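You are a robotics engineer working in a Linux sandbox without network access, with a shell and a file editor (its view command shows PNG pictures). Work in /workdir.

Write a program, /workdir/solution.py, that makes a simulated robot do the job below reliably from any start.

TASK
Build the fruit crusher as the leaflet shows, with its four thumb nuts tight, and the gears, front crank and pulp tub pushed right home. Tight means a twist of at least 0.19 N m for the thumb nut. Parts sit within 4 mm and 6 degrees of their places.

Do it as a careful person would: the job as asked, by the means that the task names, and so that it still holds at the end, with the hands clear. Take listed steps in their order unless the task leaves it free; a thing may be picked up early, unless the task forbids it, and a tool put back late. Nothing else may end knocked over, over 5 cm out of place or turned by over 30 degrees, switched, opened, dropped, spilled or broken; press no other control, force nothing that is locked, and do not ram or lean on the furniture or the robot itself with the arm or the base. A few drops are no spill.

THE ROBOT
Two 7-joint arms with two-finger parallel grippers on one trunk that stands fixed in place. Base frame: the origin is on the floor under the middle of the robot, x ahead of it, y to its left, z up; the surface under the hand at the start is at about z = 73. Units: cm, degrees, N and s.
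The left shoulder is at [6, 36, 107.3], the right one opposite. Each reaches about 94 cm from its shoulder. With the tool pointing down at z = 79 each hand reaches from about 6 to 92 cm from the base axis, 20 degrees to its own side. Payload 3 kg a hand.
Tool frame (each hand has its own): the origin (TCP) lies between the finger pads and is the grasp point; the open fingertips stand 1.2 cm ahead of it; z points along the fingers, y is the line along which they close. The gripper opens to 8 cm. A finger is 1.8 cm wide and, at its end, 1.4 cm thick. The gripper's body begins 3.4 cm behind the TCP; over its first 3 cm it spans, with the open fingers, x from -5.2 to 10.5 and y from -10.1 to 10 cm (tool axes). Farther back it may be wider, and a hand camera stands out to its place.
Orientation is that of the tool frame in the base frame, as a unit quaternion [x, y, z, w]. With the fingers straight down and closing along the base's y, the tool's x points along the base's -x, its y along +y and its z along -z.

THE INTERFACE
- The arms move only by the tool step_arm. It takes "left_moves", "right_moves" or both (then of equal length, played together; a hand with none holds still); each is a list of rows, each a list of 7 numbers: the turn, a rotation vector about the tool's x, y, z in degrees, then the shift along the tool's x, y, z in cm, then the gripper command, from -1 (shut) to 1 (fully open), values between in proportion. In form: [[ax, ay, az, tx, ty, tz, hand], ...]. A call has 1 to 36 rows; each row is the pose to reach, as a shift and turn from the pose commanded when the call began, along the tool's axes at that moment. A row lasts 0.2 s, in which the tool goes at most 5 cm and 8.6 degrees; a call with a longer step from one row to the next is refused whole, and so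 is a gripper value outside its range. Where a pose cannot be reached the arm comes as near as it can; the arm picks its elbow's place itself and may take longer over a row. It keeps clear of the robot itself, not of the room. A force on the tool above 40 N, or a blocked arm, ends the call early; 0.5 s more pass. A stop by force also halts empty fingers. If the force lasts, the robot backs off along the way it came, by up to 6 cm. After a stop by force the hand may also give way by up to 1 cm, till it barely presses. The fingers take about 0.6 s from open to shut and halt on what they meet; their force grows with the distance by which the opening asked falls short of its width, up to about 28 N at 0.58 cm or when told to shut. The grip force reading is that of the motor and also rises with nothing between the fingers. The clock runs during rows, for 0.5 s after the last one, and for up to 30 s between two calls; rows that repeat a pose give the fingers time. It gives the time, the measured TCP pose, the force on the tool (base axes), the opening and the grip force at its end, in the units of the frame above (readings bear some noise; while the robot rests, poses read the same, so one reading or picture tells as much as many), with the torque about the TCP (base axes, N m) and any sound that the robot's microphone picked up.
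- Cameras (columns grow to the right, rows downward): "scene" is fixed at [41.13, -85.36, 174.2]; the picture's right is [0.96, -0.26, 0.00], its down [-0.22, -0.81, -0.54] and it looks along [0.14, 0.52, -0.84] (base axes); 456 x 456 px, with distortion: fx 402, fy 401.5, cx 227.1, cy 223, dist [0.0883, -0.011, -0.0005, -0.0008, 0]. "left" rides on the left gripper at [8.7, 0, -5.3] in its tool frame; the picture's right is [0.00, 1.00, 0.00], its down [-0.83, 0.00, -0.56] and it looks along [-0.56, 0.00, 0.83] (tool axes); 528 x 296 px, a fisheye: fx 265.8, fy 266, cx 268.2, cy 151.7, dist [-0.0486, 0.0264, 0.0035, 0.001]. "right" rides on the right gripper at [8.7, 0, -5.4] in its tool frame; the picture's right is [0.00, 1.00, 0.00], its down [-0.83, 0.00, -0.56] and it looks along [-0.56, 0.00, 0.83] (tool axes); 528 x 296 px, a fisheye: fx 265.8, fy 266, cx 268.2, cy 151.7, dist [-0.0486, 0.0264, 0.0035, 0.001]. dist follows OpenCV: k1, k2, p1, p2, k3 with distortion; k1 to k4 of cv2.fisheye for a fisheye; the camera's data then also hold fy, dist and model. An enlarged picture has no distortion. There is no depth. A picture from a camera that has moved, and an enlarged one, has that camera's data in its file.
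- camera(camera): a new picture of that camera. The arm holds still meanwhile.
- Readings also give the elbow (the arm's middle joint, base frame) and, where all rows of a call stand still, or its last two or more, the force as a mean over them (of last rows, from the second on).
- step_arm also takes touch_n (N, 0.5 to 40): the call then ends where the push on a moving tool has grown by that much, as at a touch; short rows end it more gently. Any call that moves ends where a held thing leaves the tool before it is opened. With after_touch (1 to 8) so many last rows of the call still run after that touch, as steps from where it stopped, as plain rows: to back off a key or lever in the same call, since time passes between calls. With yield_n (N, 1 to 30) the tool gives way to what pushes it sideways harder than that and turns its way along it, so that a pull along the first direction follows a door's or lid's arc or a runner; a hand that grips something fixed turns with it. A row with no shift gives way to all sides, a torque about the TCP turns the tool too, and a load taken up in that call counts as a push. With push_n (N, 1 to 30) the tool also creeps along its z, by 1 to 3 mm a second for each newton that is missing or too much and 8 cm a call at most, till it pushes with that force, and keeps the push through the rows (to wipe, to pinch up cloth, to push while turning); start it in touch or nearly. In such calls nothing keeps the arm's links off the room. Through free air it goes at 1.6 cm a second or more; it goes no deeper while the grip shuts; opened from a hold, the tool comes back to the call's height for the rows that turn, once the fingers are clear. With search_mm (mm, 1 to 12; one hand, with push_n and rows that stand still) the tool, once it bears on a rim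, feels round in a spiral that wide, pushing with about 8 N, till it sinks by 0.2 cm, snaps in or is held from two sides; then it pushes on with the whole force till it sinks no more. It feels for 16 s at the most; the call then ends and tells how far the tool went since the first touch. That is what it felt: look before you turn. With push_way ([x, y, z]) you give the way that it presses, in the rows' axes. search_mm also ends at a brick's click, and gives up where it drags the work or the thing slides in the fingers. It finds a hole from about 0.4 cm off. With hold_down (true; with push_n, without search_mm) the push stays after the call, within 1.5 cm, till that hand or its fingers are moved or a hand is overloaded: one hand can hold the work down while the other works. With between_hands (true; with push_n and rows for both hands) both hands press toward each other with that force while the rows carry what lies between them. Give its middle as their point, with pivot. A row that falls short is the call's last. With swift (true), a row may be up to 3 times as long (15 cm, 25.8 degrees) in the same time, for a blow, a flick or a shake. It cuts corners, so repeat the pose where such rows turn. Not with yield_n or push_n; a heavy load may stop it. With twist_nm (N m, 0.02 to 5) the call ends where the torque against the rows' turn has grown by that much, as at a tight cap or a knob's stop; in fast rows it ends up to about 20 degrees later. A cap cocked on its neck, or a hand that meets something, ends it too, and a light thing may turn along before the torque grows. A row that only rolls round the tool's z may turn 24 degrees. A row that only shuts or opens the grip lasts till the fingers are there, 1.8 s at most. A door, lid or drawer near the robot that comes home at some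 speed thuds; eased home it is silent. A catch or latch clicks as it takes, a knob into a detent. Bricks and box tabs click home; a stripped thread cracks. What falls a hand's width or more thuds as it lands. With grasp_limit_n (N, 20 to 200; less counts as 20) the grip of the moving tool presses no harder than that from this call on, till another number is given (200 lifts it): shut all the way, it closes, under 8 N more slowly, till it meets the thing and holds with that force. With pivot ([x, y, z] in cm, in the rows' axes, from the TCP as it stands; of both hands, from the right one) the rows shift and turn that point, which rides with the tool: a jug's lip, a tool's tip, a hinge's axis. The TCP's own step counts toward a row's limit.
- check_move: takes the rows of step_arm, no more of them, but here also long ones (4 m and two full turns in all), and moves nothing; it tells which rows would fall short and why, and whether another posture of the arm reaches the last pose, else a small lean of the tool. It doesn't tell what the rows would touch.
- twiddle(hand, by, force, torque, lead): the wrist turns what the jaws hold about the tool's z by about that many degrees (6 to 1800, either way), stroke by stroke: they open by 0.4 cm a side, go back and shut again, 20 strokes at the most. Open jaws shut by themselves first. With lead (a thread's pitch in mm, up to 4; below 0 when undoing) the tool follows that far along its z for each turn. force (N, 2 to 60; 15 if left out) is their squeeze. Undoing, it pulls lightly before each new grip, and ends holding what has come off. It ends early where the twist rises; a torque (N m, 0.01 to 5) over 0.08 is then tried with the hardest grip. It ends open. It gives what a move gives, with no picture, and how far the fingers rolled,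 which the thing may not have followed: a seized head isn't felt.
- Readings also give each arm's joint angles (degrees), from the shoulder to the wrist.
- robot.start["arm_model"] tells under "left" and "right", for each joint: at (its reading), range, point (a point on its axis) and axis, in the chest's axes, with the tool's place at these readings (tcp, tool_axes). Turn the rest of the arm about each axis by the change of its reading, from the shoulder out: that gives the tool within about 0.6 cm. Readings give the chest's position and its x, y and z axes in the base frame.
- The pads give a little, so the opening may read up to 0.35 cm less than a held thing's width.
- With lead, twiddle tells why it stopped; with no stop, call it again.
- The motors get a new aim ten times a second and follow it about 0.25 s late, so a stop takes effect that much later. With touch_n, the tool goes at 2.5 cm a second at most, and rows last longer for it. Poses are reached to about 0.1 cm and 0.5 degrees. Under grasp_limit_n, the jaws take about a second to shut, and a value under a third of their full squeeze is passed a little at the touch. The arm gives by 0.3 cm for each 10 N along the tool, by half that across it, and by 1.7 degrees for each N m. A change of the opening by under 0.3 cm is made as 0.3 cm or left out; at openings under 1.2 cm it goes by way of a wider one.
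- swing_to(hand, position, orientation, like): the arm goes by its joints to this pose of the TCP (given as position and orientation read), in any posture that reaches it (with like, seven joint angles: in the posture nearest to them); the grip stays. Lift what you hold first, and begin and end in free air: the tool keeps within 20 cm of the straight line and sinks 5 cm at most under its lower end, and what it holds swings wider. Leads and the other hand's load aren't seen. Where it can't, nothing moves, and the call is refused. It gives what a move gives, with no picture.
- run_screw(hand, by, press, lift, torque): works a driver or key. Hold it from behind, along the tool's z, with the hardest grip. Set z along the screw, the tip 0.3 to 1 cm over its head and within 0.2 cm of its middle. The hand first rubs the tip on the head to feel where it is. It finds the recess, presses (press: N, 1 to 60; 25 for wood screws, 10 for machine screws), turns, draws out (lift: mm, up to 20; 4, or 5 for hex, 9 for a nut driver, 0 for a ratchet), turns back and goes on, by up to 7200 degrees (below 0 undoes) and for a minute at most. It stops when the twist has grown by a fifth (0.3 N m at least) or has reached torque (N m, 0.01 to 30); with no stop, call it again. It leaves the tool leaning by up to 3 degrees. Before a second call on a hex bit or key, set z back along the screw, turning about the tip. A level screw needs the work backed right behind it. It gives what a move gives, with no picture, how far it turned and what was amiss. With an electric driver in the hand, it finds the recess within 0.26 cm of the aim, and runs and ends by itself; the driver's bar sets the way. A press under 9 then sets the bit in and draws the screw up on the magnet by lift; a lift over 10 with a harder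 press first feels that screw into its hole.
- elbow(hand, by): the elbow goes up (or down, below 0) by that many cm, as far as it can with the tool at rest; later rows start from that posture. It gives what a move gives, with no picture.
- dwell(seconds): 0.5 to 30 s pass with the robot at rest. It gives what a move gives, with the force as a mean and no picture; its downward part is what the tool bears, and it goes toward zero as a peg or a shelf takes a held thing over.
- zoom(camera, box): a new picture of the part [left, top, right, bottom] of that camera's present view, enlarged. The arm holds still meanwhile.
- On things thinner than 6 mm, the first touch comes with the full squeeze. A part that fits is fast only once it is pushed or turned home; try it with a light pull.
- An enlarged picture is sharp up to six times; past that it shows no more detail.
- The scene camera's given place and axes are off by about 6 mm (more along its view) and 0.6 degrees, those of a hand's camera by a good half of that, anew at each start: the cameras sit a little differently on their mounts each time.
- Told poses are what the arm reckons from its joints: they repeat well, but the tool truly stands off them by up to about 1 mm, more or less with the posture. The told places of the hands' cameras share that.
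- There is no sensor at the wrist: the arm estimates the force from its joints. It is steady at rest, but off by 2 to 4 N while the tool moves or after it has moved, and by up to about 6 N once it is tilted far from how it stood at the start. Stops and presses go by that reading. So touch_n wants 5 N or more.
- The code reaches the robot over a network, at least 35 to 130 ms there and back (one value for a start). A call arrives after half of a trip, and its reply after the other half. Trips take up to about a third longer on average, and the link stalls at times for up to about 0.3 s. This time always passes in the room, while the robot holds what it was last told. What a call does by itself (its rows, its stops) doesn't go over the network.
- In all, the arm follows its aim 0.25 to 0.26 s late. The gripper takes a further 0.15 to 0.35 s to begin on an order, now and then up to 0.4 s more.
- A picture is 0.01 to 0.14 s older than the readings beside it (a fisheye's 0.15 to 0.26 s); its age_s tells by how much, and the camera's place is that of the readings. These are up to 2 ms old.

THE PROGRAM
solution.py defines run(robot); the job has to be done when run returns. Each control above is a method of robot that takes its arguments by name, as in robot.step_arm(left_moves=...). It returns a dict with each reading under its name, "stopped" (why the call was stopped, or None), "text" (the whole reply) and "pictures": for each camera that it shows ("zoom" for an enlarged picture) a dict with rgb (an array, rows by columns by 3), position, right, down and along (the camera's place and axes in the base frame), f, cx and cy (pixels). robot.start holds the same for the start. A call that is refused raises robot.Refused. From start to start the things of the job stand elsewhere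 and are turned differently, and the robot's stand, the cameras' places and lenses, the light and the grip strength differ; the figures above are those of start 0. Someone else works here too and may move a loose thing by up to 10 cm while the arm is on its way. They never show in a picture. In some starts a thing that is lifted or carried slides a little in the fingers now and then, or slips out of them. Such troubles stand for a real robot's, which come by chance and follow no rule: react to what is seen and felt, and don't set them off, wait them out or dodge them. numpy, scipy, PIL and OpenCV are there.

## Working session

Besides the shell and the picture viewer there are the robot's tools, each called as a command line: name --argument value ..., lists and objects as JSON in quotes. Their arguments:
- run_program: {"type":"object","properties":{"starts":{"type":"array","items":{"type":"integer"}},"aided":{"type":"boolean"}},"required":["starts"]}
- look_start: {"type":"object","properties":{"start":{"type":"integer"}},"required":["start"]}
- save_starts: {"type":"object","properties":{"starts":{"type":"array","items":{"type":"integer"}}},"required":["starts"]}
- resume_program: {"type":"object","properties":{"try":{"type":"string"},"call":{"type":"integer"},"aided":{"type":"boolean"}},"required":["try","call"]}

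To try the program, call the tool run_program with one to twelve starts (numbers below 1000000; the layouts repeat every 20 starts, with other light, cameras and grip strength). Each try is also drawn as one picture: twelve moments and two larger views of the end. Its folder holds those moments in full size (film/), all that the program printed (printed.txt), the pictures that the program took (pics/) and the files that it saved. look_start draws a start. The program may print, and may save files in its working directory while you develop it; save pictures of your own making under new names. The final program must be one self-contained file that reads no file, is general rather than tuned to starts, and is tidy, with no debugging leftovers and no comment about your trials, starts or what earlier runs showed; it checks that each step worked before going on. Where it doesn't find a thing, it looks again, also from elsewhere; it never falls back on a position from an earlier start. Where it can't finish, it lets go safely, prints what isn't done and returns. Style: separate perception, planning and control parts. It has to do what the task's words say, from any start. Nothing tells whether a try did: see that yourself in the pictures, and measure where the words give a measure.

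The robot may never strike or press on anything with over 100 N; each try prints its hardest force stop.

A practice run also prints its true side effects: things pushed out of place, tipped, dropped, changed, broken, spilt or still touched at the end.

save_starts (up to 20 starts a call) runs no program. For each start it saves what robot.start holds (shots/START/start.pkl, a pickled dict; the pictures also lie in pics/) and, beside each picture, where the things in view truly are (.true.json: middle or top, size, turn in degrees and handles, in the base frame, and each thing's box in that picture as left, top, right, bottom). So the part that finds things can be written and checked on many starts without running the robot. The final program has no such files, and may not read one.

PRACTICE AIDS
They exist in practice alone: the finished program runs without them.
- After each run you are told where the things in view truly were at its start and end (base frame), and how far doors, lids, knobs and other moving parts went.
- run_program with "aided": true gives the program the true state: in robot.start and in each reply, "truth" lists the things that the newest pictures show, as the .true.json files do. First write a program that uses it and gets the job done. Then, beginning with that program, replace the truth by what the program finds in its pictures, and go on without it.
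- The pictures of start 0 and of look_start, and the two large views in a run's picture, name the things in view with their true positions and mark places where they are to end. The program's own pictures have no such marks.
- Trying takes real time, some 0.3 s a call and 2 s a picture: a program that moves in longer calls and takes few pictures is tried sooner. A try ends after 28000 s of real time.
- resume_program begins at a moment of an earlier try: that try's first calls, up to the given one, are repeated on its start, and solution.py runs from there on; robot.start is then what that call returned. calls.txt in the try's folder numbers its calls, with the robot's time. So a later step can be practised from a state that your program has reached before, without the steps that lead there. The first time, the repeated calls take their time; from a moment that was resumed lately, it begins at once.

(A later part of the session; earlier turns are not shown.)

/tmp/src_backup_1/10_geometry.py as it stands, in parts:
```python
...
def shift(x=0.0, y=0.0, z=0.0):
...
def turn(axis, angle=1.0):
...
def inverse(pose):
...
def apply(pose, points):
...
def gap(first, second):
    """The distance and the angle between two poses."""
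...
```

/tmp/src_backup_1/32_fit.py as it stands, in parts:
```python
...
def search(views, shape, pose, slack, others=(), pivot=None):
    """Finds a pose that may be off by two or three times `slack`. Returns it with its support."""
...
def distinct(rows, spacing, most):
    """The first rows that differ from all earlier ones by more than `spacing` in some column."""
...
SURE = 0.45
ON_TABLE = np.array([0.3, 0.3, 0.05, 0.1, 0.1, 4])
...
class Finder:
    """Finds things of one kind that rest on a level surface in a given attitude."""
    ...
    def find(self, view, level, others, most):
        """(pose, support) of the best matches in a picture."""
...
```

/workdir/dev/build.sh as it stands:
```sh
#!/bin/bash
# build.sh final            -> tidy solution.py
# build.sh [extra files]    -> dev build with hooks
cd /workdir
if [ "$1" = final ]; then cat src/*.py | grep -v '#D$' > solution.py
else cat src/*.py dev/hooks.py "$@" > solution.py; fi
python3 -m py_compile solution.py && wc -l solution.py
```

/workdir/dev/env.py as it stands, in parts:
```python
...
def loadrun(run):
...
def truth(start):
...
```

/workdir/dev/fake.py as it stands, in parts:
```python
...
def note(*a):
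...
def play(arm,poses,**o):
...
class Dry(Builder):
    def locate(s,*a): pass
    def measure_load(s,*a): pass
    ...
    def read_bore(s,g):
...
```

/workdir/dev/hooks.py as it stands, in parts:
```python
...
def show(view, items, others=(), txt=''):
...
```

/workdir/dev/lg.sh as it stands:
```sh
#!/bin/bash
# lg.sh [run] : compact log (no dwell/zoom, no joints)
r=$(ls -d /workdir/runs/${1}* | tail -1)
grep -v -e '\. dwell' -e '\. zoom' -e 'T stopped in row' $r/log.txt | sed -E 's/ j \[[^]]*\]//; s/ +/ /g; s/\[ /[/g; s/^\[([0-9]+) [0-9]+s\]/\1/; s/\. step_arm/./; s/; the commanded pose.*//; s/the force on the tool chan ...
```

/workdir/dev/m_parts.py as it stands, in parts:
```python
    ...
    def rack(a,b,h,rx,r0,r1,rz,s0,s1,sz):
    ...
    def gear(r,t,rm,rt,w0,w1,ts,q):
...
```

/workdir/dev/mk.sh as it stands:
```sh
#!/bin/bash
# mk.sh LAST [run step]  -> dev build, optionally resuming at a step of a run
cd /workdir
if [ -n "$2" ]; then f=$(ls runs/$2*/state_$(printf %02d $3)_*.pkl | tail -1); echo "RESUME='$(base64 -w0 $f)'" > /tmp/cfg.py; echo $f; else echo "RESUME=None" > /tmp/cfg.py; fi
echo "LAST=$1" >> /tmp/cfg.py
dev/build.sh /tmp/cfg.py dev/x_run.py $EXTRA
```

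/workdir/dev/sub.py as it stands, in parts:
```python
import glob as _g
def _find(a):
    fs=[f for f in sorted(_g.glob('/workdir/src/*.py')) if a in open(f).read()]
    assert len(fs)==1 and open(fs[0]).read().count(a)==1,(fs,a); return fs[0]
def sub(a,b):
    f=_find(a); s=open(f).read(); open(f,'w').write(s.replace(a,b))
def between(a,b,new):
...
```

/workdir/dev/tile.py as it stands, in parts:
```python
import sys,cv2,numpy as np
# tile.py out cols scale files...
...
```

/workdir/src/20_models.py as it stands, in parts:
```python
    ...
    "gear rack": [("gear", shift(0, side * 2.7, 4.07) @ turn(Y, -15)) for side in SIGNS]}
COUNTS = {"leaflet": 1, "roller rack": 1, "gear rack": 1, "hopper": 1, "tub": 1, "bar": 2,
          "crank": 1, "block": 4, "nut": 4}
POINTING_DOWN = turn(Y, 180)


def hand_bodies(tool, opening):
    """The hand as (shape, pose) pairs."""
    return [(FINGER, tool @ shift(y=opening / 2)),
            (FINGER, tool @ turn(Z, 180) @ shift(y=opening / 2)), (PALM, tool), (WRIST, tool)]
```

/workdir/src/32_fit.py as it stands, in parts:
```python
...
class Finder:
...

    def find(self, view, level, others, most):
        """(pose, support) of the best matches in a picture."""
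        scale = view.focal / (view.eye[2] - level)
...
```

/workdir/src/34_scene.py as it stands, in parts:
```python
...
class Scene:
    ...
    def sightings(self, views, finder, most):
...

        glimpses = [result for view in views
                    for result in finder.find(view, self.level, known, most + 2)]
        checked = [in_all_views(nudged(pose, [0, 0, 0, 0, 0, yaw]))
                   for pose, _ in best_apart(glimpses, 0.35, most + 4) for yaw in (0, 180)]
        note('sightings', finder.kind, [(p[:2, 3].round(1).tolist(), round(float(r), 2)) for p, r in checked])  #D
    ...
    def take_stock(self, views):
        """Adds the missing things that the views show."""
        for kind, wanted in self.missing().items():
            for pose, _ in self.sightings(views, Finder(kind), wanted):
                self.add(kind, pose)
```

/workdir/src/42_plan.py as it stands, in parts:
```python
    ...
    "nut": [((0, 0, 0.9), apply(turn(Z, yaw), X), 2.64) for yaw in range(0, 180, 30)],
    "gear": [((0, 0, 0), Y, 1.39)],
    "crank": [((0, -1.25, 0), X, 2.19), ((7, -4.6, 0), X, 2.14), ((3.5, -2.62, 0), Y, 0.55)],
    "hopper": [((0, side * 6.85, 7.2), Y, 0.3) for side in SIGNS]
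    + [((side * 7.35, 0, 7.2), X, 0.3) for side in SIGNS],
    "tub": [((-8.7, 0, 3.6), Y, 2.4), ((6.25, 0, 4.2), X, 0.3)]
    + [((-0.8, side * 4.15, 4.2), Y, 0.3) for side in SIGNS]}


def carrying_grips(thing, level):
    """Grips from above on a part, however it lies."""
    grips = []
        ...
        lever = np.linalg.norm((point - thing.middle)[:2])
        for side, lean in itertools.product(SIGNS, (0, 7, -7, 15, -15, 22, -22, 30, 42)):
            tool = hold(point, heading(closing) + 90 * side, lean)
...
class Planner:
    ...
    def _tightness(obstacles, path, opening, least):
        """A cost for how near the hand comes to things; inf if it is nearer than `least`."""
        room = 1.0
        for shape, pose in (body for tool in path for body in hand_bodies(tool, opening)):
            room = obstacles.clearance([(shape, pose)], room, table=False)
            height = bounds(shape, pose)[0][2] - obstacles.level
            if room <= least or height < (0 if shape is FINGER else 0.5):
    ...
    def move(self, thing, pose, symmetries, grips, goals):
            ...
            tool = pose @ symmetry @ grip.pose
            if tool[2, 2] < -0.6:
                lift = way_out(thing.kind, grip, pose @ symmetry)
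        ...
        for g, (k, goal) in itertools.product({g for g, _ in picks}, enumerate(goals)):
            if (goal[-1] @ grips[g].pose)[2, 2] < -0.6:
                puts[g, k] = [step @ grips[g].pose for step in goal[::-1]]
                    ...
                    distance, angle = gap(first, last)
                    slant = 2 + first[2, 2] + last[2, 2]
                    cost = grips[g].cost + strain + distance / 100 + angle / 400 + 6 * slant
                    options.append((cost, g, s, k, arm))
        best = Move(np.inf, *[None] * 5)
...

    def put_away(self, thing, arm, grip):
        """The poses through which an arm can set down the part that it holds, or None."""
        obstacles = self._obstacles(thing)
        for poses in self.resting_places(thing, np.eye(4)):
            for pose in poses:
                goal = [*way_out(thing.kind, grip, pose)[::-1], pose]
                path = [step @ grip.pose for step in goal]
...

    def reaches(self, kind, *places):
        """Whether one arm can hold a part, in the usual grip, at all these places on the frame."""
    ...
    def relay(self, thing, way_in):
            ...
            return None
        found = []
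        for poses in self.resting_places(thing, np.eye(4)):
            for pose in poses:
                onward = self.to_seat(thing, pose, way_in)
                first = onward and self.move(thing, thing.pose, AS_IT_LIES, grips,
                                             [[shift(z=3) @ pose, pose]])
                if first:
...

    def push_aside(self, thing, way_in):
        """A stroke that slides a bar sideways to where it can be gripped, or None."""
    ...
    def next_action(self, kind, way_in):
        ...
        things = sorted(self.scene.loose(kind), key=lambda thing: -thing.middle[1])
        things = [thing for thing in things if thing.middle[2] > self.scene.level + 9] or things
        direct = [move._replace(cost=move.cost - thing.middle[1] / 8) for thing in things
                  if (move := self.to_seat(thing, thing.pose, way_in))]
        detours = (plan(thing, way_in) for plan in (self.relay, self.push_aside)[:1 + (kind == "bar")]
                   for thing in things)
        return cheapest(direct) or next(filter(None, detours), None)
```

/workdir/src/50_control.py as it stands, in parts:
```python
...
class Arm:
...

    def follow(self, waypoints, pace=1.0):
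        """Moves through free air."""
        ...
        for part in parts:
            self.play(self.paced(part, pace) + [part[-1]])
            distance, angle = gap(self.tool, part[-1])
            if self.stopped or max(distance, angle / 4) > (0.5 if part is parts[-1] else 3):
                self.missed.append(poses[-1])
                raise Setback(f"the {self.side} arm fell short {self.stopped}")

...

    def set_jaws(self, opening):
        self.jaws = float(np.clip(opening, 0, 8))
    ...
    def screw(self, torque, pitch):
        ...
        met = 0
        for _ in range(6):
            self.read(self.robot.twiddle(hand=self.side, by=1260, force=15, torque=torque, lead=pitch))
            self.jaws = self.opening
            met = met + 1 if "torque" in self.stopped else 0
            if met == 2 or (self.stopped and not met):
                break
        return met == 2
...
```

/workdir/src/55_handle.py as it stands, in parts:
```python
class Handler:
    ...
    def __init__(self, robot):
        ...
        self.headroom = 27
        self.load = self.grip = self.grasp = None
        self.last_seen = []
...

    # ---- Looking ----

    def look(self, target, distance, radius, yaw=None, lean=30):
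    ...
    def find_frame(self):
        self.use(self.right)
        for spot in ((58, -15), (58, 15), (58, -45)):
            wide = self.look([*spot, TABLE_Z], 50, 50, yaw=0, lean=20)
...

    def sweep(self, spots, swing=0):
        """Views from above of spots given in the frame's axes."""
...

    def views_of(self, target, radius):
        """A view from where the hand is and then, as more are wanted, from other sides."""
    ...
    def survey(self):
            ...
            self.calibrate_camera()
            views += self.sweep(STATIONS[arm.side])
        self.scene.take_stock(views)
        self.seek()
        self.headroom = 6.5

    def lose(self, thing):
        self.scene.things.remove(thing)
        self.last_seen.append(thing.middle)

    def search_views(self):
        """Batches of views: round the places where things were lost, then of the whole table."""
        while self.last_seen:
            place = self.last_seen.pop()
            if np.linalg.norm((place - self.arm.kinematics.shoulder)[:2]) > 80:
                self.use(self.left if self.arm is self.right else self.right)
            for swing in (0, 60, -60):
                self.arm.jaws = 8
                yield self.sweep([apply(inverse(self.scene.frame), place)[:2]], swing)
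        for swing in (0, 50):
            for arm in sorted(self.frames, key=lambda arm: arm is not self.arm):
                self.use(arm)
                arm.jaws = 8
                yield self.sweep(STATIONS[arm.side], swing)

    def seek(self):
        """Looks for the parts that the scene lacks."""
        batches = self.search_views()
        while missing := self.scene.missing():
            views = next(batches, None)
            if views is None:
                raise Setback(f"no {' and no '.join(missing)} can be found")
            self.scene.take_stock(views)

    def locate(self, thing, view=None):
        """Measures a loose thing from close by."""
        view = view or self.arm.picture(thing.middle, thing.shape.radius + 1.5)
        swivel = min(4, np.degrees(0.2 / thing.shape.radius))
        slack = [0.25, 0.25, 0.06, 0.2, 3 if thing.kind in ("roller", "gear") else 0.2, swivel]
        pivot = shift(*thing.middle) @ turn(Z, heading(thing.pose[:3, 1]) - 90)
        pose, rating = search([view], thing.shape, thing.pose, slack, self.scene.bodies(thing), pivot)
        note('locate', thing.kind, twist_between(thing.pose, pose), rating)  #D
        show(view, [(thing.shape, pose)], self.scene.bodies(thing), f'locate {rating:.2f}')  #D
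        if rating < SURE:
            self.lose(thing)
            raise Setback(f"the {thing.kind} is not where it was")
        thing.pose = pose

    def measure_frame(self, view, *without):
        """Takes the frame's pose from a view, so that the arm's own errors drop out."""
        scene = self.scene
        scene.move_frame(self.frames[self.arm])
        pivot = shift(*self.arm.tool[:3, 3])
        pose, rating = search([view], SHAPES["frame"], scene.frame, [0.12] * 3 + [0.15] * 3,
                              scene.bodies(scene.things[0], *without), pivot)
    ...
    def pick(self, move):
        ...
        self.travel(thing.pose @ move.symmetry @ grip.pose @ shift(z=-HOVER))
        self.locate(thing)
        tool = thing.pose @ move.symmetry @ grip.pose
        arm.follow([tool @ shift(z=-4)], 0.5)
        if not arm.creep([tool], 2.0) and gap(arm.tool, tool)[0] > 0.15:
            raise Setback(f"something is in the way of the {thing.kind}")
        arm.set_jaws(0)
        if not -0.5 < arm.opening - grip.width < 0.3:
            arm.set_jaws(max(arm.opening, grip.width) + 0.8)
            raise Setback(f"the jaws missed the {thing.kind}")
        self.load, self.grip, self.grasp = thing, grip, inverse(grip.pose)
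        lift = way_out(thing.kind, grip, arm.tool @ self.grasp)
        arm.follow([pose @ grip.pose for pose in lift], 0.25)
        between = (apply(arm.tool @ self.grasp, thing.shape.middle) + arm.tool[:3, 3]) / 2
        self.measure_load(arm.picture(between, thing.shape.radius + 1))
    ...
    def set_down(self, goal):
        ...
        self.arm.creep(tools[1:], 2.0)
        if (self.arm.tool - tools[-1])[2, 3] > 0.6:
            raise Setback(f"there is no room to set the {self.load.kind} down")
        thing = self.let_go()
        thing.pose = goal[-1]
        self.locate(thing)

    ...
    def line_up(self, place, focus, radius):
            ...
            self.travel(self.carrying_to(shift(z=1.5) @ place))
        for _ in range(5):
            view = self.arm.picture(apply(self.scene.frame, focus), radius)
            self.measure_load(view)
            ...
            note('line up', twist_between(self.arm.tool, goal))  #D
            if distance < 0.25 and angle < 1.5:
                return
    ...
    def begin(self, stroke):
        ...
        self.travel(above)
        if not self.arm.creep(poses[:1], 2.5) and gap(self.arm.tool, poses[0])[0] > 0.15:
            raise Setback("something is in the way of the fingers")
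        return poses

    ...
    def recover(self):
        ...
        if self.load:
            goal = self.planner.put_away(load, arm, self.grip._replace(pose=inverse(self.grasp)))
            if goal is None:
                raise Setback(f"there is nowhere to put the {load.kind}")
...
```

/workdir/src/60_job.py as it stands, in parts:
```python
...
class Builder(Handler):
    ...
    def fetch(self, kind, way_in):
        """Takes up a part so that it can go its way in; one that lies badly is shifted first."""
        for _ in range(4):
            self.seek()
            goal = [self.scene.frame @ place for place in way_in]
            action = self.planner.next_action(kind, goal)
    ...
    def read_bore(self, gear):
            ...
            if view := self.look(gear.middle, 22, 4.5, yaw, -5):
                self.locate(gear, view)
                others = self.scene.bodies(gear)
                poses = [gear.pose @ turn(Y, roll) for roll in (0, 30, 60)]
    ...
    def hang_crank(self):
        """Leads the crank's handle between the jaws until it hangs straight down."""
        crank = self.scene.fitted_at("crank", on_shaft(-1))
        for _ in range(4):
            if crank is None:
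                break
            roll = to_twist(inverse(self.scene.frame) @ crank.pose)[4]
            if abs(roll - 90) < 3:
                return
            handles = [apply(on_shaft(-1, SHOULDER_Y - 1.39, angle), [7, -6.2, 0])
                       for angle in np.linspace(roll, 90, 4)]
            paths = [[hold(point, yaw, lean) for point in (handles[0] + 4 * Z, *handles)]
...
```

```bash
cd /workdir && dev/lg.sh 029_start124 200 | awk '/action Move .* crank/{f=1} f' | sed -n 17,62p; dev/lg.sh 029_start124 200 | grep -B16 "can't be lined" | grep -E 'line up|SETBACK'
```

```text
577 . r 4 [0. 0.01 0.47 -0.87 0.01 -0.07 -1. ] {'touch_n': 9} p [57.41 -27.12 84.97] F [0. -2.3 -1.2] w 2.09 g 26.8 
577 slide [0.04 0.02 -0.01 -0.02 0.01 -0.02] 
578 . r 9 [0.01 -0.03 -0.02 -0.83 0.05 -0.02 -1. ] {'touch_n': 9} p [57.37 -26.39 84.99] F [-1.6 -7.5 -1.1] w 2.09 g 26.7 
578 slide [0. -0.1 0.02 -0.02 0.01 -0.02] 
579 . r 20 [0.01 -0.03 -0.02 -1.4 0.03 0. -1. ] {'touch_n': 30} p [57.4 -25.44 84.95] F [-2.7 -16.4 -0.8] w 2.09 g 26.5 
580 . r 1 [-0.25 0.31 0.48 0.45 -0.04 0.03 -1. ] p [57.39 -25.44 84.95] F [-2.2 -7.3 -1.4] w 2.09 g 26.5 
580 slide [0.03 -0.45 -0.03 -0.38 0.34 -0.56] 
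581 . r 1 [0. 0. 0. 0. 0. 0. -0.25] p [57.39 -25.44 84.95] F [-1.7 -3.1 -1.7] w 2.99 g 0.1 
582 . r 8 [0. 0. 0. 0. 0. -7.5 -0.25] p [56.35 -25.14 92.4 ] F [-1.2 -2.7 -1.2] w 2.99 g 0.0 
584 frame [-0.1 0.07 -0.19 -0.02 -0.29 -0.36] 0.777
584 inspect crank [-2.56 -9.2 11.7 -1.5 83.56 -0.07] 0.777
585 . r 8 [-7.8 -35.84 1.27 3.72 -0.57 2.49 -1. ] p [57.2 -29.01 90.05] F [0.9 -3.3 0.1] w 0.0 g 21.6 
586 . elbow r 0 {'by': 30} p [57.19 -28.99 90.06] F [0.9 -3.2 0.1] w 0.0 g 21.0 
586 T right hand out of reach, approached as far as the arm can: row 1
587 . r 11 [-0.27 -0.23 0.15 2.79 0.05 4.16 -1. ] {'touch_n': 10} p [57.17 -28.91 85.06] F [2.4 -2.6 -0.3] w 0.0 g 20.8 
588 . r 5 [0.04 0.13 0.06 -0.99 -0.02 0.7 -1. ] {'touch_n': 8} p [57.26 -28.36 85.08] F [2.1 -4.5 0.8] w 0.0 g 21.6 stopped in row 5 (right hand): TOUCH
589 . r 31 [0.04 0.13 0.06 -2.24 0.06 1.61 -1. ] {'touch_n': 30} p [57.37 -27.59 85.16] F [1.5 -7.8 -0.1] w 0.0 g 21.3 stopped in row 29 (right hand): TOUCH
589 shoved 0.188 [1.5 -7.8 -0.1] True
590 . r 2 [0. 0. 0. 0.66 -0.01 -0.45 -1. ] p [57.32 -28.31 85.05] F [1.9 -3.1 -0.2] w 0.0 g 21.4 
591 . r 8 [0. 0. 0. 0. 0. -7.5 -1. ] p [57.27 -32.61 91.18] F [0.8 -6.1 0. ] w 0.0 g 21.2 
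593 frame [0.05 -0.15 -0.04 0.03 -0.12 -0.01] 0.666
593 inspect crank [-2.61 -8.2 11.52 0.17 85.22 0.33] 0.604
593 ===== 16 crank straight down
594 . r 15 [-6.88 -4.93 95.94 -0.38 -0.4 2.69 -0.15] p [57.7 -30.7 89.18] F [1.5 -2.9 -0.1] w 3.4 g 0.0 
595 . r 14 [-2.45 2.1 83.24 -0.78 -4.42 5.95 -0.15] p [57.9 -30.09 81.84] F [2.2 -4.2 -0.2] w 3.4 g 0.0 
596 . r 9 [0.01 -0.26 0.2 -2.85 0.03 2.92 -0.15] {'touch_n': 10} p [57.9 -29.96 77.7 ] F [2.3 -3.5 0.8] w 3.4 g 0.0 
597 . r 3 [-0.26 0.07 -0. -0.02 -0.53 -0.07 -0.15] {'touch_n': 10} p [57.4 -30.1 77.76] F [2.5 -4.1 0.6] w 3.4 g 0.0 
598 . r 1 [0. 0. 0. 0. 0. 0. -0.45] p [57.39 -30.09 77.76] F [2.5 -4.2 0.7] w 2.19 g 0.4 
599 . r 1 [0. 0. 0. 0. 0. 0. -0.15] p [57.39 -30.09 77.76] F [2.5 -4. 0.6] w 3.4 g 0.0 
600 . r 8 [0. 0. 0. 0. -0. -7.5 -0.15] p [57.38 -35.37 83.08] F [1.3 -3.5 -0.2] w 3.4 g 0.0 
602 frame [-0.05 0.1 -0.14 -0.06 -0.02 0.05] 0.7
602 inspect crank [-2.66 -8.24 11.74 0.42 84.97 0.07] 0.782
603 . r 7 [0.19 -0.03 -0.36 2.94 0.44 4.93 -0.15] p [57.83 -29.81 81.62] F [0.8 -5. 0.7] w 3.4 g 0.0 
604 . r 8 [0.04 0.01 0.01 -2.79 0.01 2.83 -0.15] {'touch_n': 10} p [57.92 -29.76 77.7 ] F [2. -4.5 1.9] w 3.4 g 0.1 
605 . r 3 [0.04 0.01 0.01 -0.07 -0.68 0.04 -0.15] {'touch_n': 10} p [57.16 -29.78 77.58] F [0.8 -4.7 -0.4] w 3.4 g 0.0 
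606 . r 1 [0. 0. 0. 0. 0. 0. -0.45] p [57.16 -29.79 77.58] F [0.7 -4.8 -0.4] w 2.21 g 0.3 
607 . r 1 [0. 0. 0. 0. 0. 0. -0.15] p [57.16 -29.78 77.59] F [0.6 -4.7 -0.3] w 3.42 g 0.1 
608 . r 8 [0. 0. 0. 0. 0. -7.5 -0.15] p [57.22 -35.1 82.92] F [2.5 -3. -0.2] w 3.42 g 0.1 
610 frame [-0.1 0.07 -0.27 0.57 0. -0.11] 0.76
610 inspect crank [-2.65 -8.24 11.81 0.21 86.19 -0.35] 0.832
611 . r 6 [-0.06 0.64 0.14 2.8 0.44 4.69 -0.15] p [57.65 -29.77 81.62] F [2.7 -4.5 1.5] w 3.42 g 0.0 
612 . r 9 [-0.23 0.02 0.33 -2.89 0.01 2.84 -0.15] {'touch_n': 10} p [57.64 -29.78 77.54] F [1.7 -4.4 0.7] w 3.42 g 0.0 
613 . r 3 [0. -0.08 -0.01 0.02 -0.43 0. -0.15] {'touch_n': 10} p [57.24 -29.7 77.6 ] F [2.3 -3.5 0.2] w 3.42 g 0.1 
614 . r 1 [0. 0. 0. 0. 0. 0. -0.45] p [57.25 -29.7 77.59] F [2.4 -3.4 0.2] w 2.23 g 0.1 
615 . r 1 [0. 0. 0. 0. 0. 0. -0.15] p [57.25 -29.71 77.6 ] F [2.4 -3.4 0.1] w 3.42 g 0.1 
616 . r 8 [0. 0. 0. 0. 0. -7.5 -0.15] p [57.17 -35.11 82.77] F [2.2 -3.7 -0.3] w 3.42 g 0.0 
348 line up [-0.08 -0.04 0.28 -0.6 0.55 0.14]
351 line up [0.08 0.07 -0.29 0.18 -0.33 -0.24]
354 line up [-0.09 -0.06 0.27 -0.36 0.38 -0.93]
357 line up [0.15 0.08 -0.27 0.18 0.01 0.07]
358 SETBACK front left thumb nut the nut can't be lined up
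500 line up [-0.05 -0.05 -0.28 0.42 -0.31 -0.28]
503 line up [0.01 0.04 0.28 -0.13 0.1 0.38]
506 line up [-0.03 -0.01 -0.35 -0.05 -0. -0.48]
509 line up [0.21 -0.11 0.1 0.45 -0.38 0.1 ]
510 SETBACK front gear the gear can't be lined up
```

```bash
cd /workdir
cat > /tmp/a.py <<'EOF'
exec(open('/workdir/dev/env.py').read())
V=loadrun('029_start124')
W=[v for v in V if v.side=='right']
A=np.vstack([np.c_[v.tool[:3,:3],np.eye(3)] for v in W]); y=np.concatenate([(v.told-v.tool)[:3,3] for v in W]); print(np.linalg.lstsq(A,y,rcond=None)[0].round(2))
for v in V:
    if 580<v.call<650 and v.truth:
        th=v.truth if isinstance(v.truth,list) else v.truth.get('things',v.truth)
        if v.call==584: print(str(v.truth)[:700])
        try: print(v.call,[(t['name'],t['centre'],t['yaw']) for t in th if t['name']=='crank' or (t['name']=='gear' and t['centre'][0]<60)])
        except Exception as e: pass
EOF
python3 /tmp/a.py; dev/lg.sh 029_start124 | grep 'inspect crank' | head -12; python3 dev/tile.py view/t.png 3 0.8 runs/029_start124/o0593.jpg runs/029_start124/o0602.jpg runs/029_start124/o0610.jpg
```

```text
[ 8.66  0.   -5.36 -0.13 -0.05 -0.04]
[{'name': 'bearing block', 'centre': [57.4, -9.4, 84.2], 'size': [2.5, 3.3, 2.6], 'yaw': 90.0, 'tilt': 0, 'foot_top_z': [82.9, 85.5]}, {'name': 'bearing block', 'centre': [62.5, -9.4, 84.2], 'size': [2.5, 3.3, 2.6], 'yaw': 90.0, 'tilt': 0, 'foot_top_z': [82.9, 85.5]}, {'name': 'bearing block', 'centre': [57.4, -20.6, 84.2], 'size': [2.5, 3.3, 2.6], 'yaw': -90.0, 'tilt': 0, 'foot_top_z': [82.9, 85.5]}, {'name': 'bearing block', 'centre': [62.6, -20.6, 84.2], 'size': [2.5, 3.3, 2.6], 'yaw': -90.0, 'tilt': 0, 'foot_top_z': [82.9, 85.5]}, {'name': 'fluted roller', 'centre': [57.4, -16.6, 84.5], 'size': [4.9, 4.9, 17.4], 'yaw': 180.0, 'tilt':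 90, 'foot_top_z': [81.8, 87.2]}, {'name': 'gear', 'cen
584 [('gear', [57.3, -22.6, 84.5], 180.0), ('crank', [57.8, -28.1, 81.1], -11.0)]
593 [('gear', [57.4, -22.6, 84.5], 180.0), ('crank', [57.7, -27.2, 81.0], 2.0)]
602 [('gear', [57.3, -22.6, 84.5], 180.0), ('crank', [57.7, -27.2, 81.0], 2.0)]
610 [('gear', [57.3, -22.6, 84.5], 180.0), ('crank', [57.6, -27.2, 81.0], 2.0)]
618 [('gear', [57.3, -22.6, 84.5], 180.0), ('crank', [57.6, -27.2, 81.0], 2.0)]
626 [('gear', [57.3, -22.6, 84.5], 180.0), ('crank', [57.5, -27.2, 81.0], 3.0)]
635 [('gear', [57.3, -22.6, 84.5], 180.0), ('crank', [57.5, -27.2, 81.0], 3.0)]
643 [('gear', [57.3, -22.6, 84.5], 180.0), ('crank', [57.5, -27.2, 81.0], 3.0)]
584 inspect crank [-2.56 -9.2 11.7 -1.5 83.56 -0.07] 0.777
593 inspect crank [-2.61 -8.2 11.52 0.17 85.22 0.33] 0.604
602 inspect crank [-2.66 -8.24 11.74 0.42 84.97 0.07] 0.782
610 inspect crank [-2.65 -8.24 11.81 0.21 86.19 -0.35] 0.832
618 inspect crank [-2.64 -8.28 11.78 0.62 86.27 -0.1 ] 0.776
626 inspect crank [-2.66 -8.24 11.79 0.26 86.04 -0.32] 0.769
635 inspect crank [-2.65 -8.28 11.76 0.41 86.09 -0.03] 0.794
643 inspect crank [-2.66 -8.25 11.79 0.15 86.06 -0.48] 0.75
651 inspect crank [-2.7 -8.27 11.76 0.88 86.41 -0.23] 0.772
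659 inspect crank [-2.7 -8.29 11.86 0.77 86.52 -0.22] 0.67
668 inspect crank [-2.7 -8.26 11.79 0.26 86.12 -0.64] 0.73
676 inspect crank [-2.68 -8.3 11.8 0.18 85.61 -0.43] 0.785
```

View /workdir/view/t.png

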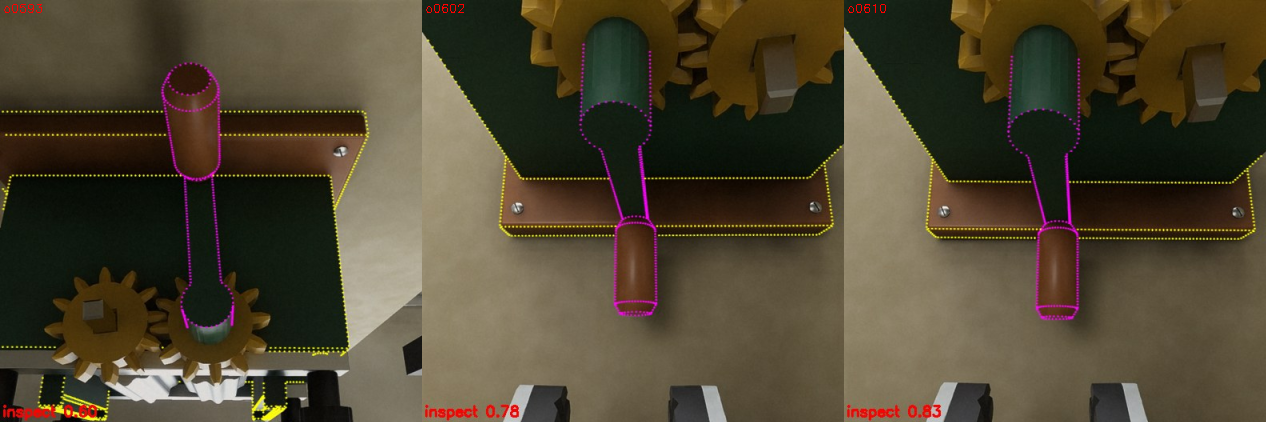

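```bash
cd /workdir && cp -r src /tmp/src_bak1 && cat > /tmp/e.py <<'EOF'
exec(open('/workdir/dev/sub.py').read())
# ---- models
sub('''COUNTS = {"leaflet": 1, "roller rack": 1, "gear rack": 1, "hopper": 1, "tub": 1, "bar": 2,
          "crank": 1, "block": 4, "nut": 4}
''','''COUNTS = {"leaflet": 1, "roller rack": 1, "gear rack": 1, "hopper": 1, "tub": 1, "bar": 2,
          "crank": 1, "block": 4, "nut": 4, "roller": 2, "gear": 2}
# The attitudes in which a thing may come to lie after a fall.
RESTS = dict.fromkeys(COUNTS, [np.eye(4)]) | {
    "block": [np.eye(4), turn(X, 90), turn(Y, 90), turn(X, 180)],
    "nut": [np.eye(4), turn(X, 76), turn(X, 180)], "roller": [turn(Y, roll) for roll in (0, 30, 60)],
    "gear": [turn(Y, 15), turn(X, 90)], "crank": [np.eye(4), turn(Y, 180)]}
''')
# ---- perception
sub('''    def find(self, view, level, others, most):
        """(pose, support) of the best matches in a picture."""''','''    def find(self, view, level, others, most):
        """(pose, support) of the best matches in a picture."""''')
sub('''        found = []
        for *_, k in distinct(np.c_[guesses[order, :2], order], [1.2, 1.2, np.inf], most):
            if rating[int(k)] > 0.3:
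                found.append(search([view], self.shape, poses[int(k)], ON_TABLE, others))
        return [result for result in found if on_table(view, self.shape, result[0], level, others)]
''','''        best = distinct(np.c_[guesses[order, :2], order], [1.2, 1.2, np.inf], most)[:, 2].astype(int)
        return [search([view], self.shape, poses[k], ON_TABLE, others) for k in best if rating[k] > 0.3]
''')
sub('''        glimpses = [result for view in views
                    for result in finder.find(view, self.level, known, most + 2)]
''','''        glimpses = [result for view in views
                    for result in finder.find(view, self.level, known, most + 2)
                    if on_table(view, shape, result[0], self.level, known)]
''')
sub('''        """Adds the missing things that the views show."""
        for kind, wanted in self.missing().items():
            for pose, _ in self.sightings(views, Finder(kind), wanted):
                self.add(kind, pose)
''','''        """Adds the missing things that the views show standing upright on the table."""
        for kind in COUNTS:
            if wanted := self.missing()[kind]:
                for pose, _ in self.sightings(views, Finder(kind), wanted):
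                    self.add(kind, pose)

    def likenesses(self, view, kind):
        """Poses at which a view from above may show a missing thing, the likeliest first.

        It may lie any way up, on the table, on the frame's board or back in its rack.
        """
        known, shape = self.bodies(), SHAPES[kind]
        found = [result for attitude in RESTS[kind] for finder in [Finder(kind, attitude)]
                 for height in (0, BOARD_TOP)
                 for result in finder.find(view, self.level + height, known, 2)]
        slots = [rack.pose @ place for rack in self.things
                 for load, place in RACK_LOADS.get(rack.kind, ()) if load == kind]
        found += [search([view], shape, slot, [0.1, 0.5, 0.1, 1, 12, 1], known, slot) for slot in slots]
        taken = [thing.middle for thing in self.things if thing.kind == kind]
        note('likenesses', kind, [(p[:3, 3].round(1).tolist(), round(float(r), 2)) for p, r in sorted(found, key=lambda result: -result[1])[:5]])  #D
        return [pose for pose, rating in sorted(found, key=lambda result: -result[1]) if rating > 0.25
                and all(np.linalg.norm(apply(pose, shape.middle) - other) > 1.5 for other in taken)]

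    def make_out(self, views, kind):
        """Adds a missing thing if close views, the first of them from above, agree on it."""
        known, shape = self.bodies(), SHAPES[kind]
        swivel = min(6, 20 / shape.radius)
        results = []
        for pose in self.likenesses(views[0], kind)[:6]:
            pivot = shift(*apply(pose, shape.middle))
            for yaw in range(0, 360, 90 if kind == "block" else 180):
                turned = pivot @ turn(Z, yaw) @ inverse(pivot) @ pose
                results.append(search(views, shape, turned, [0.25, 0.25, 0.5, *[swivel] * 3], known, pivot))
        pose, rating = max(results, key=lambda result: result[1], default=(None, 0))
        note('make out', kind, [(p[:3, 3].round(1).tolist(), p[2, :3].round(2).tolist(), round(float(r), 2)) for p, r in sorted(results, key=lambda result: -result[1])[:6]])  #D
        if rating > SURE:
            [show(view, [(shape, pose)], known, f'made out {rating:.2f}') for view in views]  #D
            self.add(kind, pose)
''')
# ---- planning
sub('''    "gear": [((0, 0, 0), Y, 1.39)],
''','''    "gear": [((0, 0, 0), Y, 1.39)]
    + [((0, 0, 0), apply(turn(Y, roll), X), 5.9) for roll in range(0, 180, 30)],
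''')
sub('''def carrying_grips(thing, level):
    """Grips from above on a part, however it lies."""''','''# How far from upright a part can be let go so that it still falls upright.
TIPPING = {"block": 31, "nut": 10, "gear": 8}


def slant(kind, pose):
    """How far a block, a nut or a gear is tipped from standing upright."""
    height = np.hypot(pose[2, 0], pose[2, 2]) if kind == "gear" else pose[2, 2]
    return np.degrees(np.arccos(np.clip(height, -1, 1)))


def carrying_grips(thing, level, leans=(0, 7, -7, 15, -15, 22, -22, 30, 42)):
    """Grips from above on a part, however it lies."""''')
sub('''for side in SIGNS]}


# How far''','''for side in SIGNS]}
# How far''')
sub("itertools.product(SIGNS, (0, 7, -7, 15, -15, 22, -22, 30, 42))","itertools.product(SIGNS, leans)")
sub('''        """A cost for how near the hand comes to things; inf if it is nearer than `least`."""
        room = 1.0
        for shape, pose in (body for tool in path for body in hand_bodies(tool, opening)):
            room = obstacles.clearance([(shape, pose)], room, table=False)
''','''        """A cost for how near the hand comes to things.

        It is inf if a finger is nearer than `least`, or the rest nearer than three times that.
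        """
        room = 1.0
        for shape, pose in (body for tool in path for body in hand_bodies(tool, opening)):
            berth = 0 if shape is FINGER else 2 * least
            room = obstacles.clearance([(shape, pose)], room + berth, table=False) - berth
''')
sub("if tool[2, 2] < -0.6:","if tool[2, 2] < -0.45:")
sub("if (goal[-1] @ grips[g].pose)[2, 2] < -0.6:","if (goal[-1] @ grips[g].pose)[2, 2] < -0.45:")
sub('''                    slant = 2 + first[2, 2] + last[2, 2]
                    cost = grips[g].cost + strain + distance / 100 + angle / 400 + 6 * slant
''','''                    leaning = 2 + first[2, 2] + last[2, 2]
                    cost = grips[g].cost + strain + distance / 100 + angle / 400 + 6 * leaning
''')
between('''    def put_away(''','''    def reaches(''','''    def put_away(self, thing, arm, grip, origin):
        """The poses through which an arm can set down the part that it took from `origin`, or None."""
        obstacles = self._obstacles(thing)
        for poses in itertools.chain([[origin]], self.resting_places(thing, origin)):
            for pose in poses:
                goal = [*way_out(thing.kind, grip, pose)[::-1], pose]
                path = [step @ grip.pose for step in goal]
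                if np.isfinite(self._strain(arm, obstacles, [path])[0]) and np.isfinite(
                        self._tightness(obstacles, [shift(z=0.5) @ tool for tool in path],
                                        grip.width + 0.8, 0.2)):
                    return goal
        return None

''')
sub('''        for poses in self.resting_places(thing, np.eye(4)):
            for pose in poses:
                onward''','''        attitude = thing.pose if thing.kind in ("roller", "gear", "crank") else np.eye(4)
        for poses in self.resting_places(thing, attitude):
            for pose in poses:
                onward''')
sub('''    def push_aside(self, thing, way_in):''','''    def turn_over(self, thing):
        """A move that tips a fallen part upright or, if it is upside down, onto its side. Or None."""
        kind, table = thing.kind, Obstacles(self.scene.level, [])

        def clears_table(grip, pose):
            lowered = shift(z=table.level - bounds(thing.shape, pose)[0][2]) @ pose
            return np.isfinite(self._tightness(table, [lowered @ grip.pose], grip.width, 0))

        grips = [grip for grip in carrying_grips(thing, table.level, range(-36, 63, 3))
                 if clears_table(grip, thing.pose)]
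        aim = 90 if slant(kind, thing.pose) > 135 else 0
        tippings = [(miss + 4 * grip.cost, grip, attitude) for grip in grips
                    for angle in (90, 83, 76, 68, 60, -60, -68, -76, -83, -90)
                    for attitude in [turn((thing.pose @ grip.pose)[:3, 1], angle) @ thing.pose]
                    if (miss := abs(slant(kind, attitude) - aim)) < (31 if aim else TIPPING[kind])
                    and clears_table(grip, attitude)]
        for _, grip, attitude in sorted(tippings, key=lambda tipping: tipping[0]):
            if self.move(thing, thing.pose, AS_IT_LIES, [grip], [[thing.pose]]):
                spots = itertools.islice(self.resting_places(thing, attitude), 12)
                goals = [[shift(z=3) @ pose, pose] for poses in spots for pose in poses]
                if move := self.move(thing, thing.pose, AS_IT_LIES, [grip], goals):
                    return move
        return self.bring_out(thing)

    def bring_out(self, thing):
        """A move that takes a part, as it lies, to where there is more room. Or None."""
        grips = carrying_grips(thing, self.scene.level)
        for poses in itertools.islice(self.resting_places(thing, thing.pose), 12):
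            goals = [[shift(z=3) @ pose, pose] for pose in poses
                     if min(np.divide(gap(pose, thing.pose), (4, 45))) > 1]
            if move := self.move(thing, thing.pose, AS_IT_LIES, grips, goals):
                return move
        return None

    def push_aside(self, thing, way_in):''')
between('''        things = [thing for thing in things if thing.middle[2]''','''        return cheapest(direct)''','''        things = [thing for thing in things if thing.middle[2] > self.scene.level + 9] or things
        fallen = [thing for thing in things if kind in TIPPING and slant(kind, thing.pose) > 45]
        standing = [thing for thing in things if thing not in fallen]
        direct = [move._replace(cost=move.cost - thing.middle[1] / 8) for thing in standing
                  if (move := self.to_seat(thing, thing.pose, way_in))]
        detours = itertools.chain((self.relay(thing, way_in) for thing in standing),
                                  (self.push_aside(thing, way_in) for thing in things if kind == "bar"),
                                  map(self.turn_over, fallen))
''')
# ---- control
sub('''            self.play(self.paced(part, pace) + [part[-1]])
            distance, angle = gap(self.tool, part[-1])
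            if self.stopped or max(distance, angle / 4) > (0.5 if part is parts[-1] else 3):
''','''            self.play(self.paced(part, pace) + [part[-1]])
            if not self.stopped and self.short_of(part[-1]) > 0.5:
                self.play(self.paced(part[-1:], pace)[:36])
            if self.stopped or self.short_of(part[-1]) > (0.5 if part is parts[-1] else 3):
''')
sub('''    def follow(self, waypoints''','''    def short_of(self, pose):
        """How far the tool is from a pose, four degrees counting as a cm."""
        return max(np.divide(gap(self.tool, pose), (1, 4)))

    def follow(self, waypoints''')
sub('''    def set_jaws(self, opening):''','''    def close_in(self, pose):
        """Goes the last bit to a pose among things."""
        if not self.creep([pose], 2.0) and self.short_of(pose) > 0.25:
            self.missed.append(pose)
            raise Setback("something is in the hand's way")

    def set_jaws(self, opening):''')
# ---- handler
sub("self.load = self.grip = self.grasp = None","self.load = self.grip = self.grasp = self.origin = None")
between('''    def sweep(self''','''    def views_of(''','''    def overhead(self, target, swing=0):
        """A wide view from above, or None."""
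        self.arm.jaws = 8
        return self.look([*target[:2], self.scene.level], 47, 26, self.arm.kinematics.bearing(target) + swing)

    def sweep(self, swing=0):
        """Views of the arm's own half of the table."""
        for spot in STATIONS[self.arm.side]:
            yield self.overhead(apply(self.scene.frame, [*spot, 0]), swing)

''')
sub("views += self.sweep(STATIONS[arm.side])","views += filter(None, self.sweep())")
sub('''    # ---- Looking ----
''','''    def use_near(self, point):
        """Changes arms if the point is too far for the one in use."""
        def distance(arm):
            return np.linalg.norm((point - arm.kinematics.shoulder)[:2])

        self.use(self.arm if distance(self.arm) < 72 else min(self.frames, key=distance))

    # ---- Looking ----
''')
between('''    def search_views(self):''','''    def locate(''','''    def search_views(self):
        """Views of the places where things were lost, then of the whole table."""
        while self.last_seen:
            place = self.last_seen.pop()
            self.use_near(place)
            for swing in (0, 70, -70):
                yield self.overhead(place, swing)
        for swing in (0, 70):
            for arm in sorted(self.frames, key=lambda arm: arm is not self.arm):
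                self.use(arm)
                yield from self.sweep(swing)

    def examine(self, kind, place):
        """Looks closely, from above and from two sides, at what may be a missing thing."""
        radius = SHAPES[kind].radius + 3.5
        bearing = self.arm.kinematics.bearing(place)
        views = [self.look(place, max(26, 2.2 * radius), radius, bearing + swing, lean)
                 for swing, lean in ((0, 34), (60, 5), (-60, 5))]
        if any(views):
            self.scene.make_out(list(filter(None, views)), kind)

    def seek(self):
        """Looks for the things that the scene lacks."""
        views, examined = filter(None, self.search_views()), collections.defaultdict(list)
        while missing := self.scene.missing():
            view = next(views, None)
            if view is None:
                raise Setback(f"no {' and no '.join(missing)} can be found")
            for kind in missing:
                for pose in self.scene.likenesses(view, kind)[:4]:
                    place = apply(pose, SHAPES[kind].middle)
                    if kind in self.scene.missing() and all(
                            np.linalg.norm(place - other) > 3 for other in examined[kind]):
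                        examined[kind].append(place)
                        self.examine(kind, place)

''')
sub('''        """Measures a loose thing from close by."""''','''        """Measures a loose thing from close by. Tells whether it is still there."""''')
sub('''        if rating < SURE:
            self.lose(thing)
            raise Setback(f"the {thing.kind} is not where it was")
        thing.pose = pose
''','''        thing.pose = pose
        if rating < SURE:
            self.lose(thing)
        return rating >= SURE
''')
sub("scene.frame, [0.12] * 3 + [0.15] * 3,","scene.frame, [0.07] * 3 + [0.1] * 3,")
sub('''        self.locate(thing)
        tool = thing.pose''','''        if not self.locate(thing):
            raise Setback(f"the {thing.kind} is not where it was")
        tool = thing.pose''')
sub('''        if not arm.creep([tool], 2.0) and gap(arm.tool, tool)[0] > 0.15:
            raise Setback(f"something is in the way of the {thing.kind}")
''','''        arm.close_in(tool)
''')
sub('''            arm.set_jaws(max(arm.opening, grip.width) + 0.8)
''','''            arm.set_jaws(max(arm.opening, grip.width) + 0.8)
            self.withdraw()
            self.locate(thing)
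''')
sub('''        lift = way_out(thing.kind, grip, arm.tool @ self.grasp)
        arm.follow([pose @ grip.pose for pose in lift], 0.25)
''','''        self.origin = arm.tool @ self.grasp
        arm.follow([pose @ grip.pose for pose in way_out(thing.kind, grip, self.origin)], 0.25)
''')
sub('''        if (self.arm.tool - tools[-1])[2, 3] > 0.6:
''','''        if (self.arm.tool - tools[-1])[2, 3] > 0.6:
            self.arm.missed.append(tools[-1])
''')
sub('''        thing.pose = goal[-1]
''','''        thing.pose, thing.bore_known = goal[-1], False
''')
sub('''        for _ in range(5):
            view = self.arm.picture(apply(self.scene.frame, focus), radius)''','''        for tolerance in (0.25, 0.25, 0.35, 0.5, 0.5):
            view = self.arm.picture(apply(self.scene.frame, focus), radius)''')
sub("if distance < 0.25 and angle < 1.5:","if max(distance, angle / 6) < tolerance:")
sub('''        if not self.arm.creep(poses[:1], 2.5) and gap(self.arm.tool, poses[0])[0] > 0.15:
            raise Setback("something is in the way of the fingers")
''','''        self.arm.close_in(poses[0])
''')
sub('''            goal = self.planner.put_away(load, arm, self.grip._replace(pose=inverse(self.grasp)))
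''','''            grip = self.grip._replace(pose=inverse(self.grasp))
            goal = self.planner.put_away(load, arm, grip, self.origin)
''')
# ---- job
sub('''        for _ in range(4):
            self.seek()
''','''        for _ in range(6):
            self.seek()
            for thing in self.scene.loose(kind):
                if kind == "gear" and slant(kind, thing.pose) <= 45 and not thing.bore_known:
                    self.read_bore(thing)
''')
sub('''            self.seek()
            for loose in self.scene.loose("gear"):
                if not loose.bore_known:
                    self.read_bore(loose)
''','')
sub('''        self.use(self.right)
        axis = heading''','''        self.use_near(gear.middle)
        axis = heading''')
sub('''                self.locate(gear, view)
''','''                if not self.locate(gear, view):
                    break
''')
sub('''        crank = self.scene.fitted_at("crank", on_shaft(-1))
        for _ in range(4):
''','''        crank, aim = self.scene.fitted_at("crank", on_shaft(-1)), 90
        for tolerance in (2, 2, 2.5, 3, 4):
''')
sub('''            if abs(roll - 90) < 3:
                return
''','''            if abs(roll - 90) < tolerance:
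                return
            aim += np.clip(90 - roll, -5, 5)
''')
sub("np.linspace(roll, 90, 4)]","np.linspace(roll, aim, 4)]")
sub('''"""Leads the crank's handle between the jaws until it hangs straight down."""''','''"""Leads the crank's handle between the jaws, past the mark as need be, till it hangs straight."""''')
EOF
python3 /tmp/e.py && dev/mk.sh 18; cat dev/fake.py
```

```text
2330 solution.py
# offline kinematic dry run: fake.py K... (layouts)
exec(open('/workdir/dev/env.py').read())
OUT=[]
def note(*a):
    if a[0]=='action': OUT.append(f"{a[2][0].upper()}{a[5]:.1f}"+('' if a[6]=='direct' else '~' if a[1]=='Move' else '>'))
B=[None]
def play(arm,poses,**o):
    b=B[0]; J,room=arm.kinematics.solve(poses)
    if room.min()<0: OUT.append(f'[unreach {int((room<0).sum())}/{len(poses)}{"END" if room[-1]<0 else ""}]')
    jump=np.abs(np.diff(np.vstack([arm.joints,J])[np.r_[True,room>0]],axis=0))
    if len(jump) and jump.max()>60: OUT.append(f'[jump j{jump.max(0).argmax()+1} {jump.max():.0f}]')
    if 'touch_n' not in o and len(poses)>2:
        ob=Obstacles(b.scene.level,b.scene.bodies(b.load))
        c=[ob.clearance(hand_bodies(p,max(arm.jaws,arm.opening)),1) for p in poses]
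        if min(c[1:])<0: OUT.append(f'[hit {min(c):.1f}@{int(np.argmin(c))}/{len(c)}]')
    arm.tool,arm.joints,arm.stopped=poses[-1],J[-1],''
    arm.opening=max(arm.jaws,b.grip.width if b.load else getattr(b,'_w',0))
Arm.play=play
Arm.picture=lambda *a:1
Arm.raise_elbow=lambda a:None
def screw(a,*x): a.jaws=a.opening=3.85; return True
Arm.screw=screw
class Dry(Builder):
    def locate(s,*a): pass
    def measure_load(s,*a): pass
    def measure_frame(s,*a): pass
    def inspect(s,t,*a): return inverse(s.scene.frame)@t.pose
    def pick(s,m):
        s.use(m.arm); s._w=m.grip.width; Builder.pick(s,m); s._w=0
    def set_down(s,goal):
        s.extra.append((s.load.shape,goal[-1],(255,0,255))); Builder.set_down(s,goal)
    def shove(s,st,force=0):
        OUT.append('s'+(f'{st.arm.side[0].upper()}{st.cost:.1f}' if st else '?')); 
        if st: s.scene.things.remove(st.thing)
        try: Builder.shove(s,st,0)
        finally:
            if st: s.scene.things.append(st.thing)
        return True
    def shaft_roll(s,end):
        s.use(s.right)
        if not s.look(apply(s.scene.frame,[end*SHAFT_X,-9.5,SHAFT_Z]),19,4,60,-5): OUT.append('[no shaft view]')
        return -7.5
    def read_bore(s,g):
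        s.use(s.right); g.bore_known=True
        if abs(g.pose[1,1])>0.3 and g.pose[1,1]<0: g.pose=g.pose@turn(Y,30)
if __name__=='__main__':
  ims=[]
  for k in map(int,sys.argv[1:]):
    b=restore(srun(k),1); b.__class__=Dry; B[0]=b; b.extra=[]; t0=time.time(); line=[]
    for n,(name,f,*a) in list(enumerate(b.steps()))[1:]:
        OUT.clear()
        try: f(*a)
        except Setback as e:
            OUT.append(f'FAIL({e})'); b.load=None
        line.append(name.split()[-1][:3]+':'+','.join(OUT))
    print(k,f'{time.time()-t0:.0f}s',' '.join(line),flush=True)
    cv2.imwrite(f'/tmp/dry_{k:02d}.png',topmap(restore(srun(k),1),b.extra,str(k)))
def upto(k,n):
    b=restore(srun(k),1); b.__class__=Dry; B[0]=b; b.extra=[]
    for name,f,*a in b.steps()[1:n]:
        try: f(*a)
        except Setback as e: b.load=None
    return b
```

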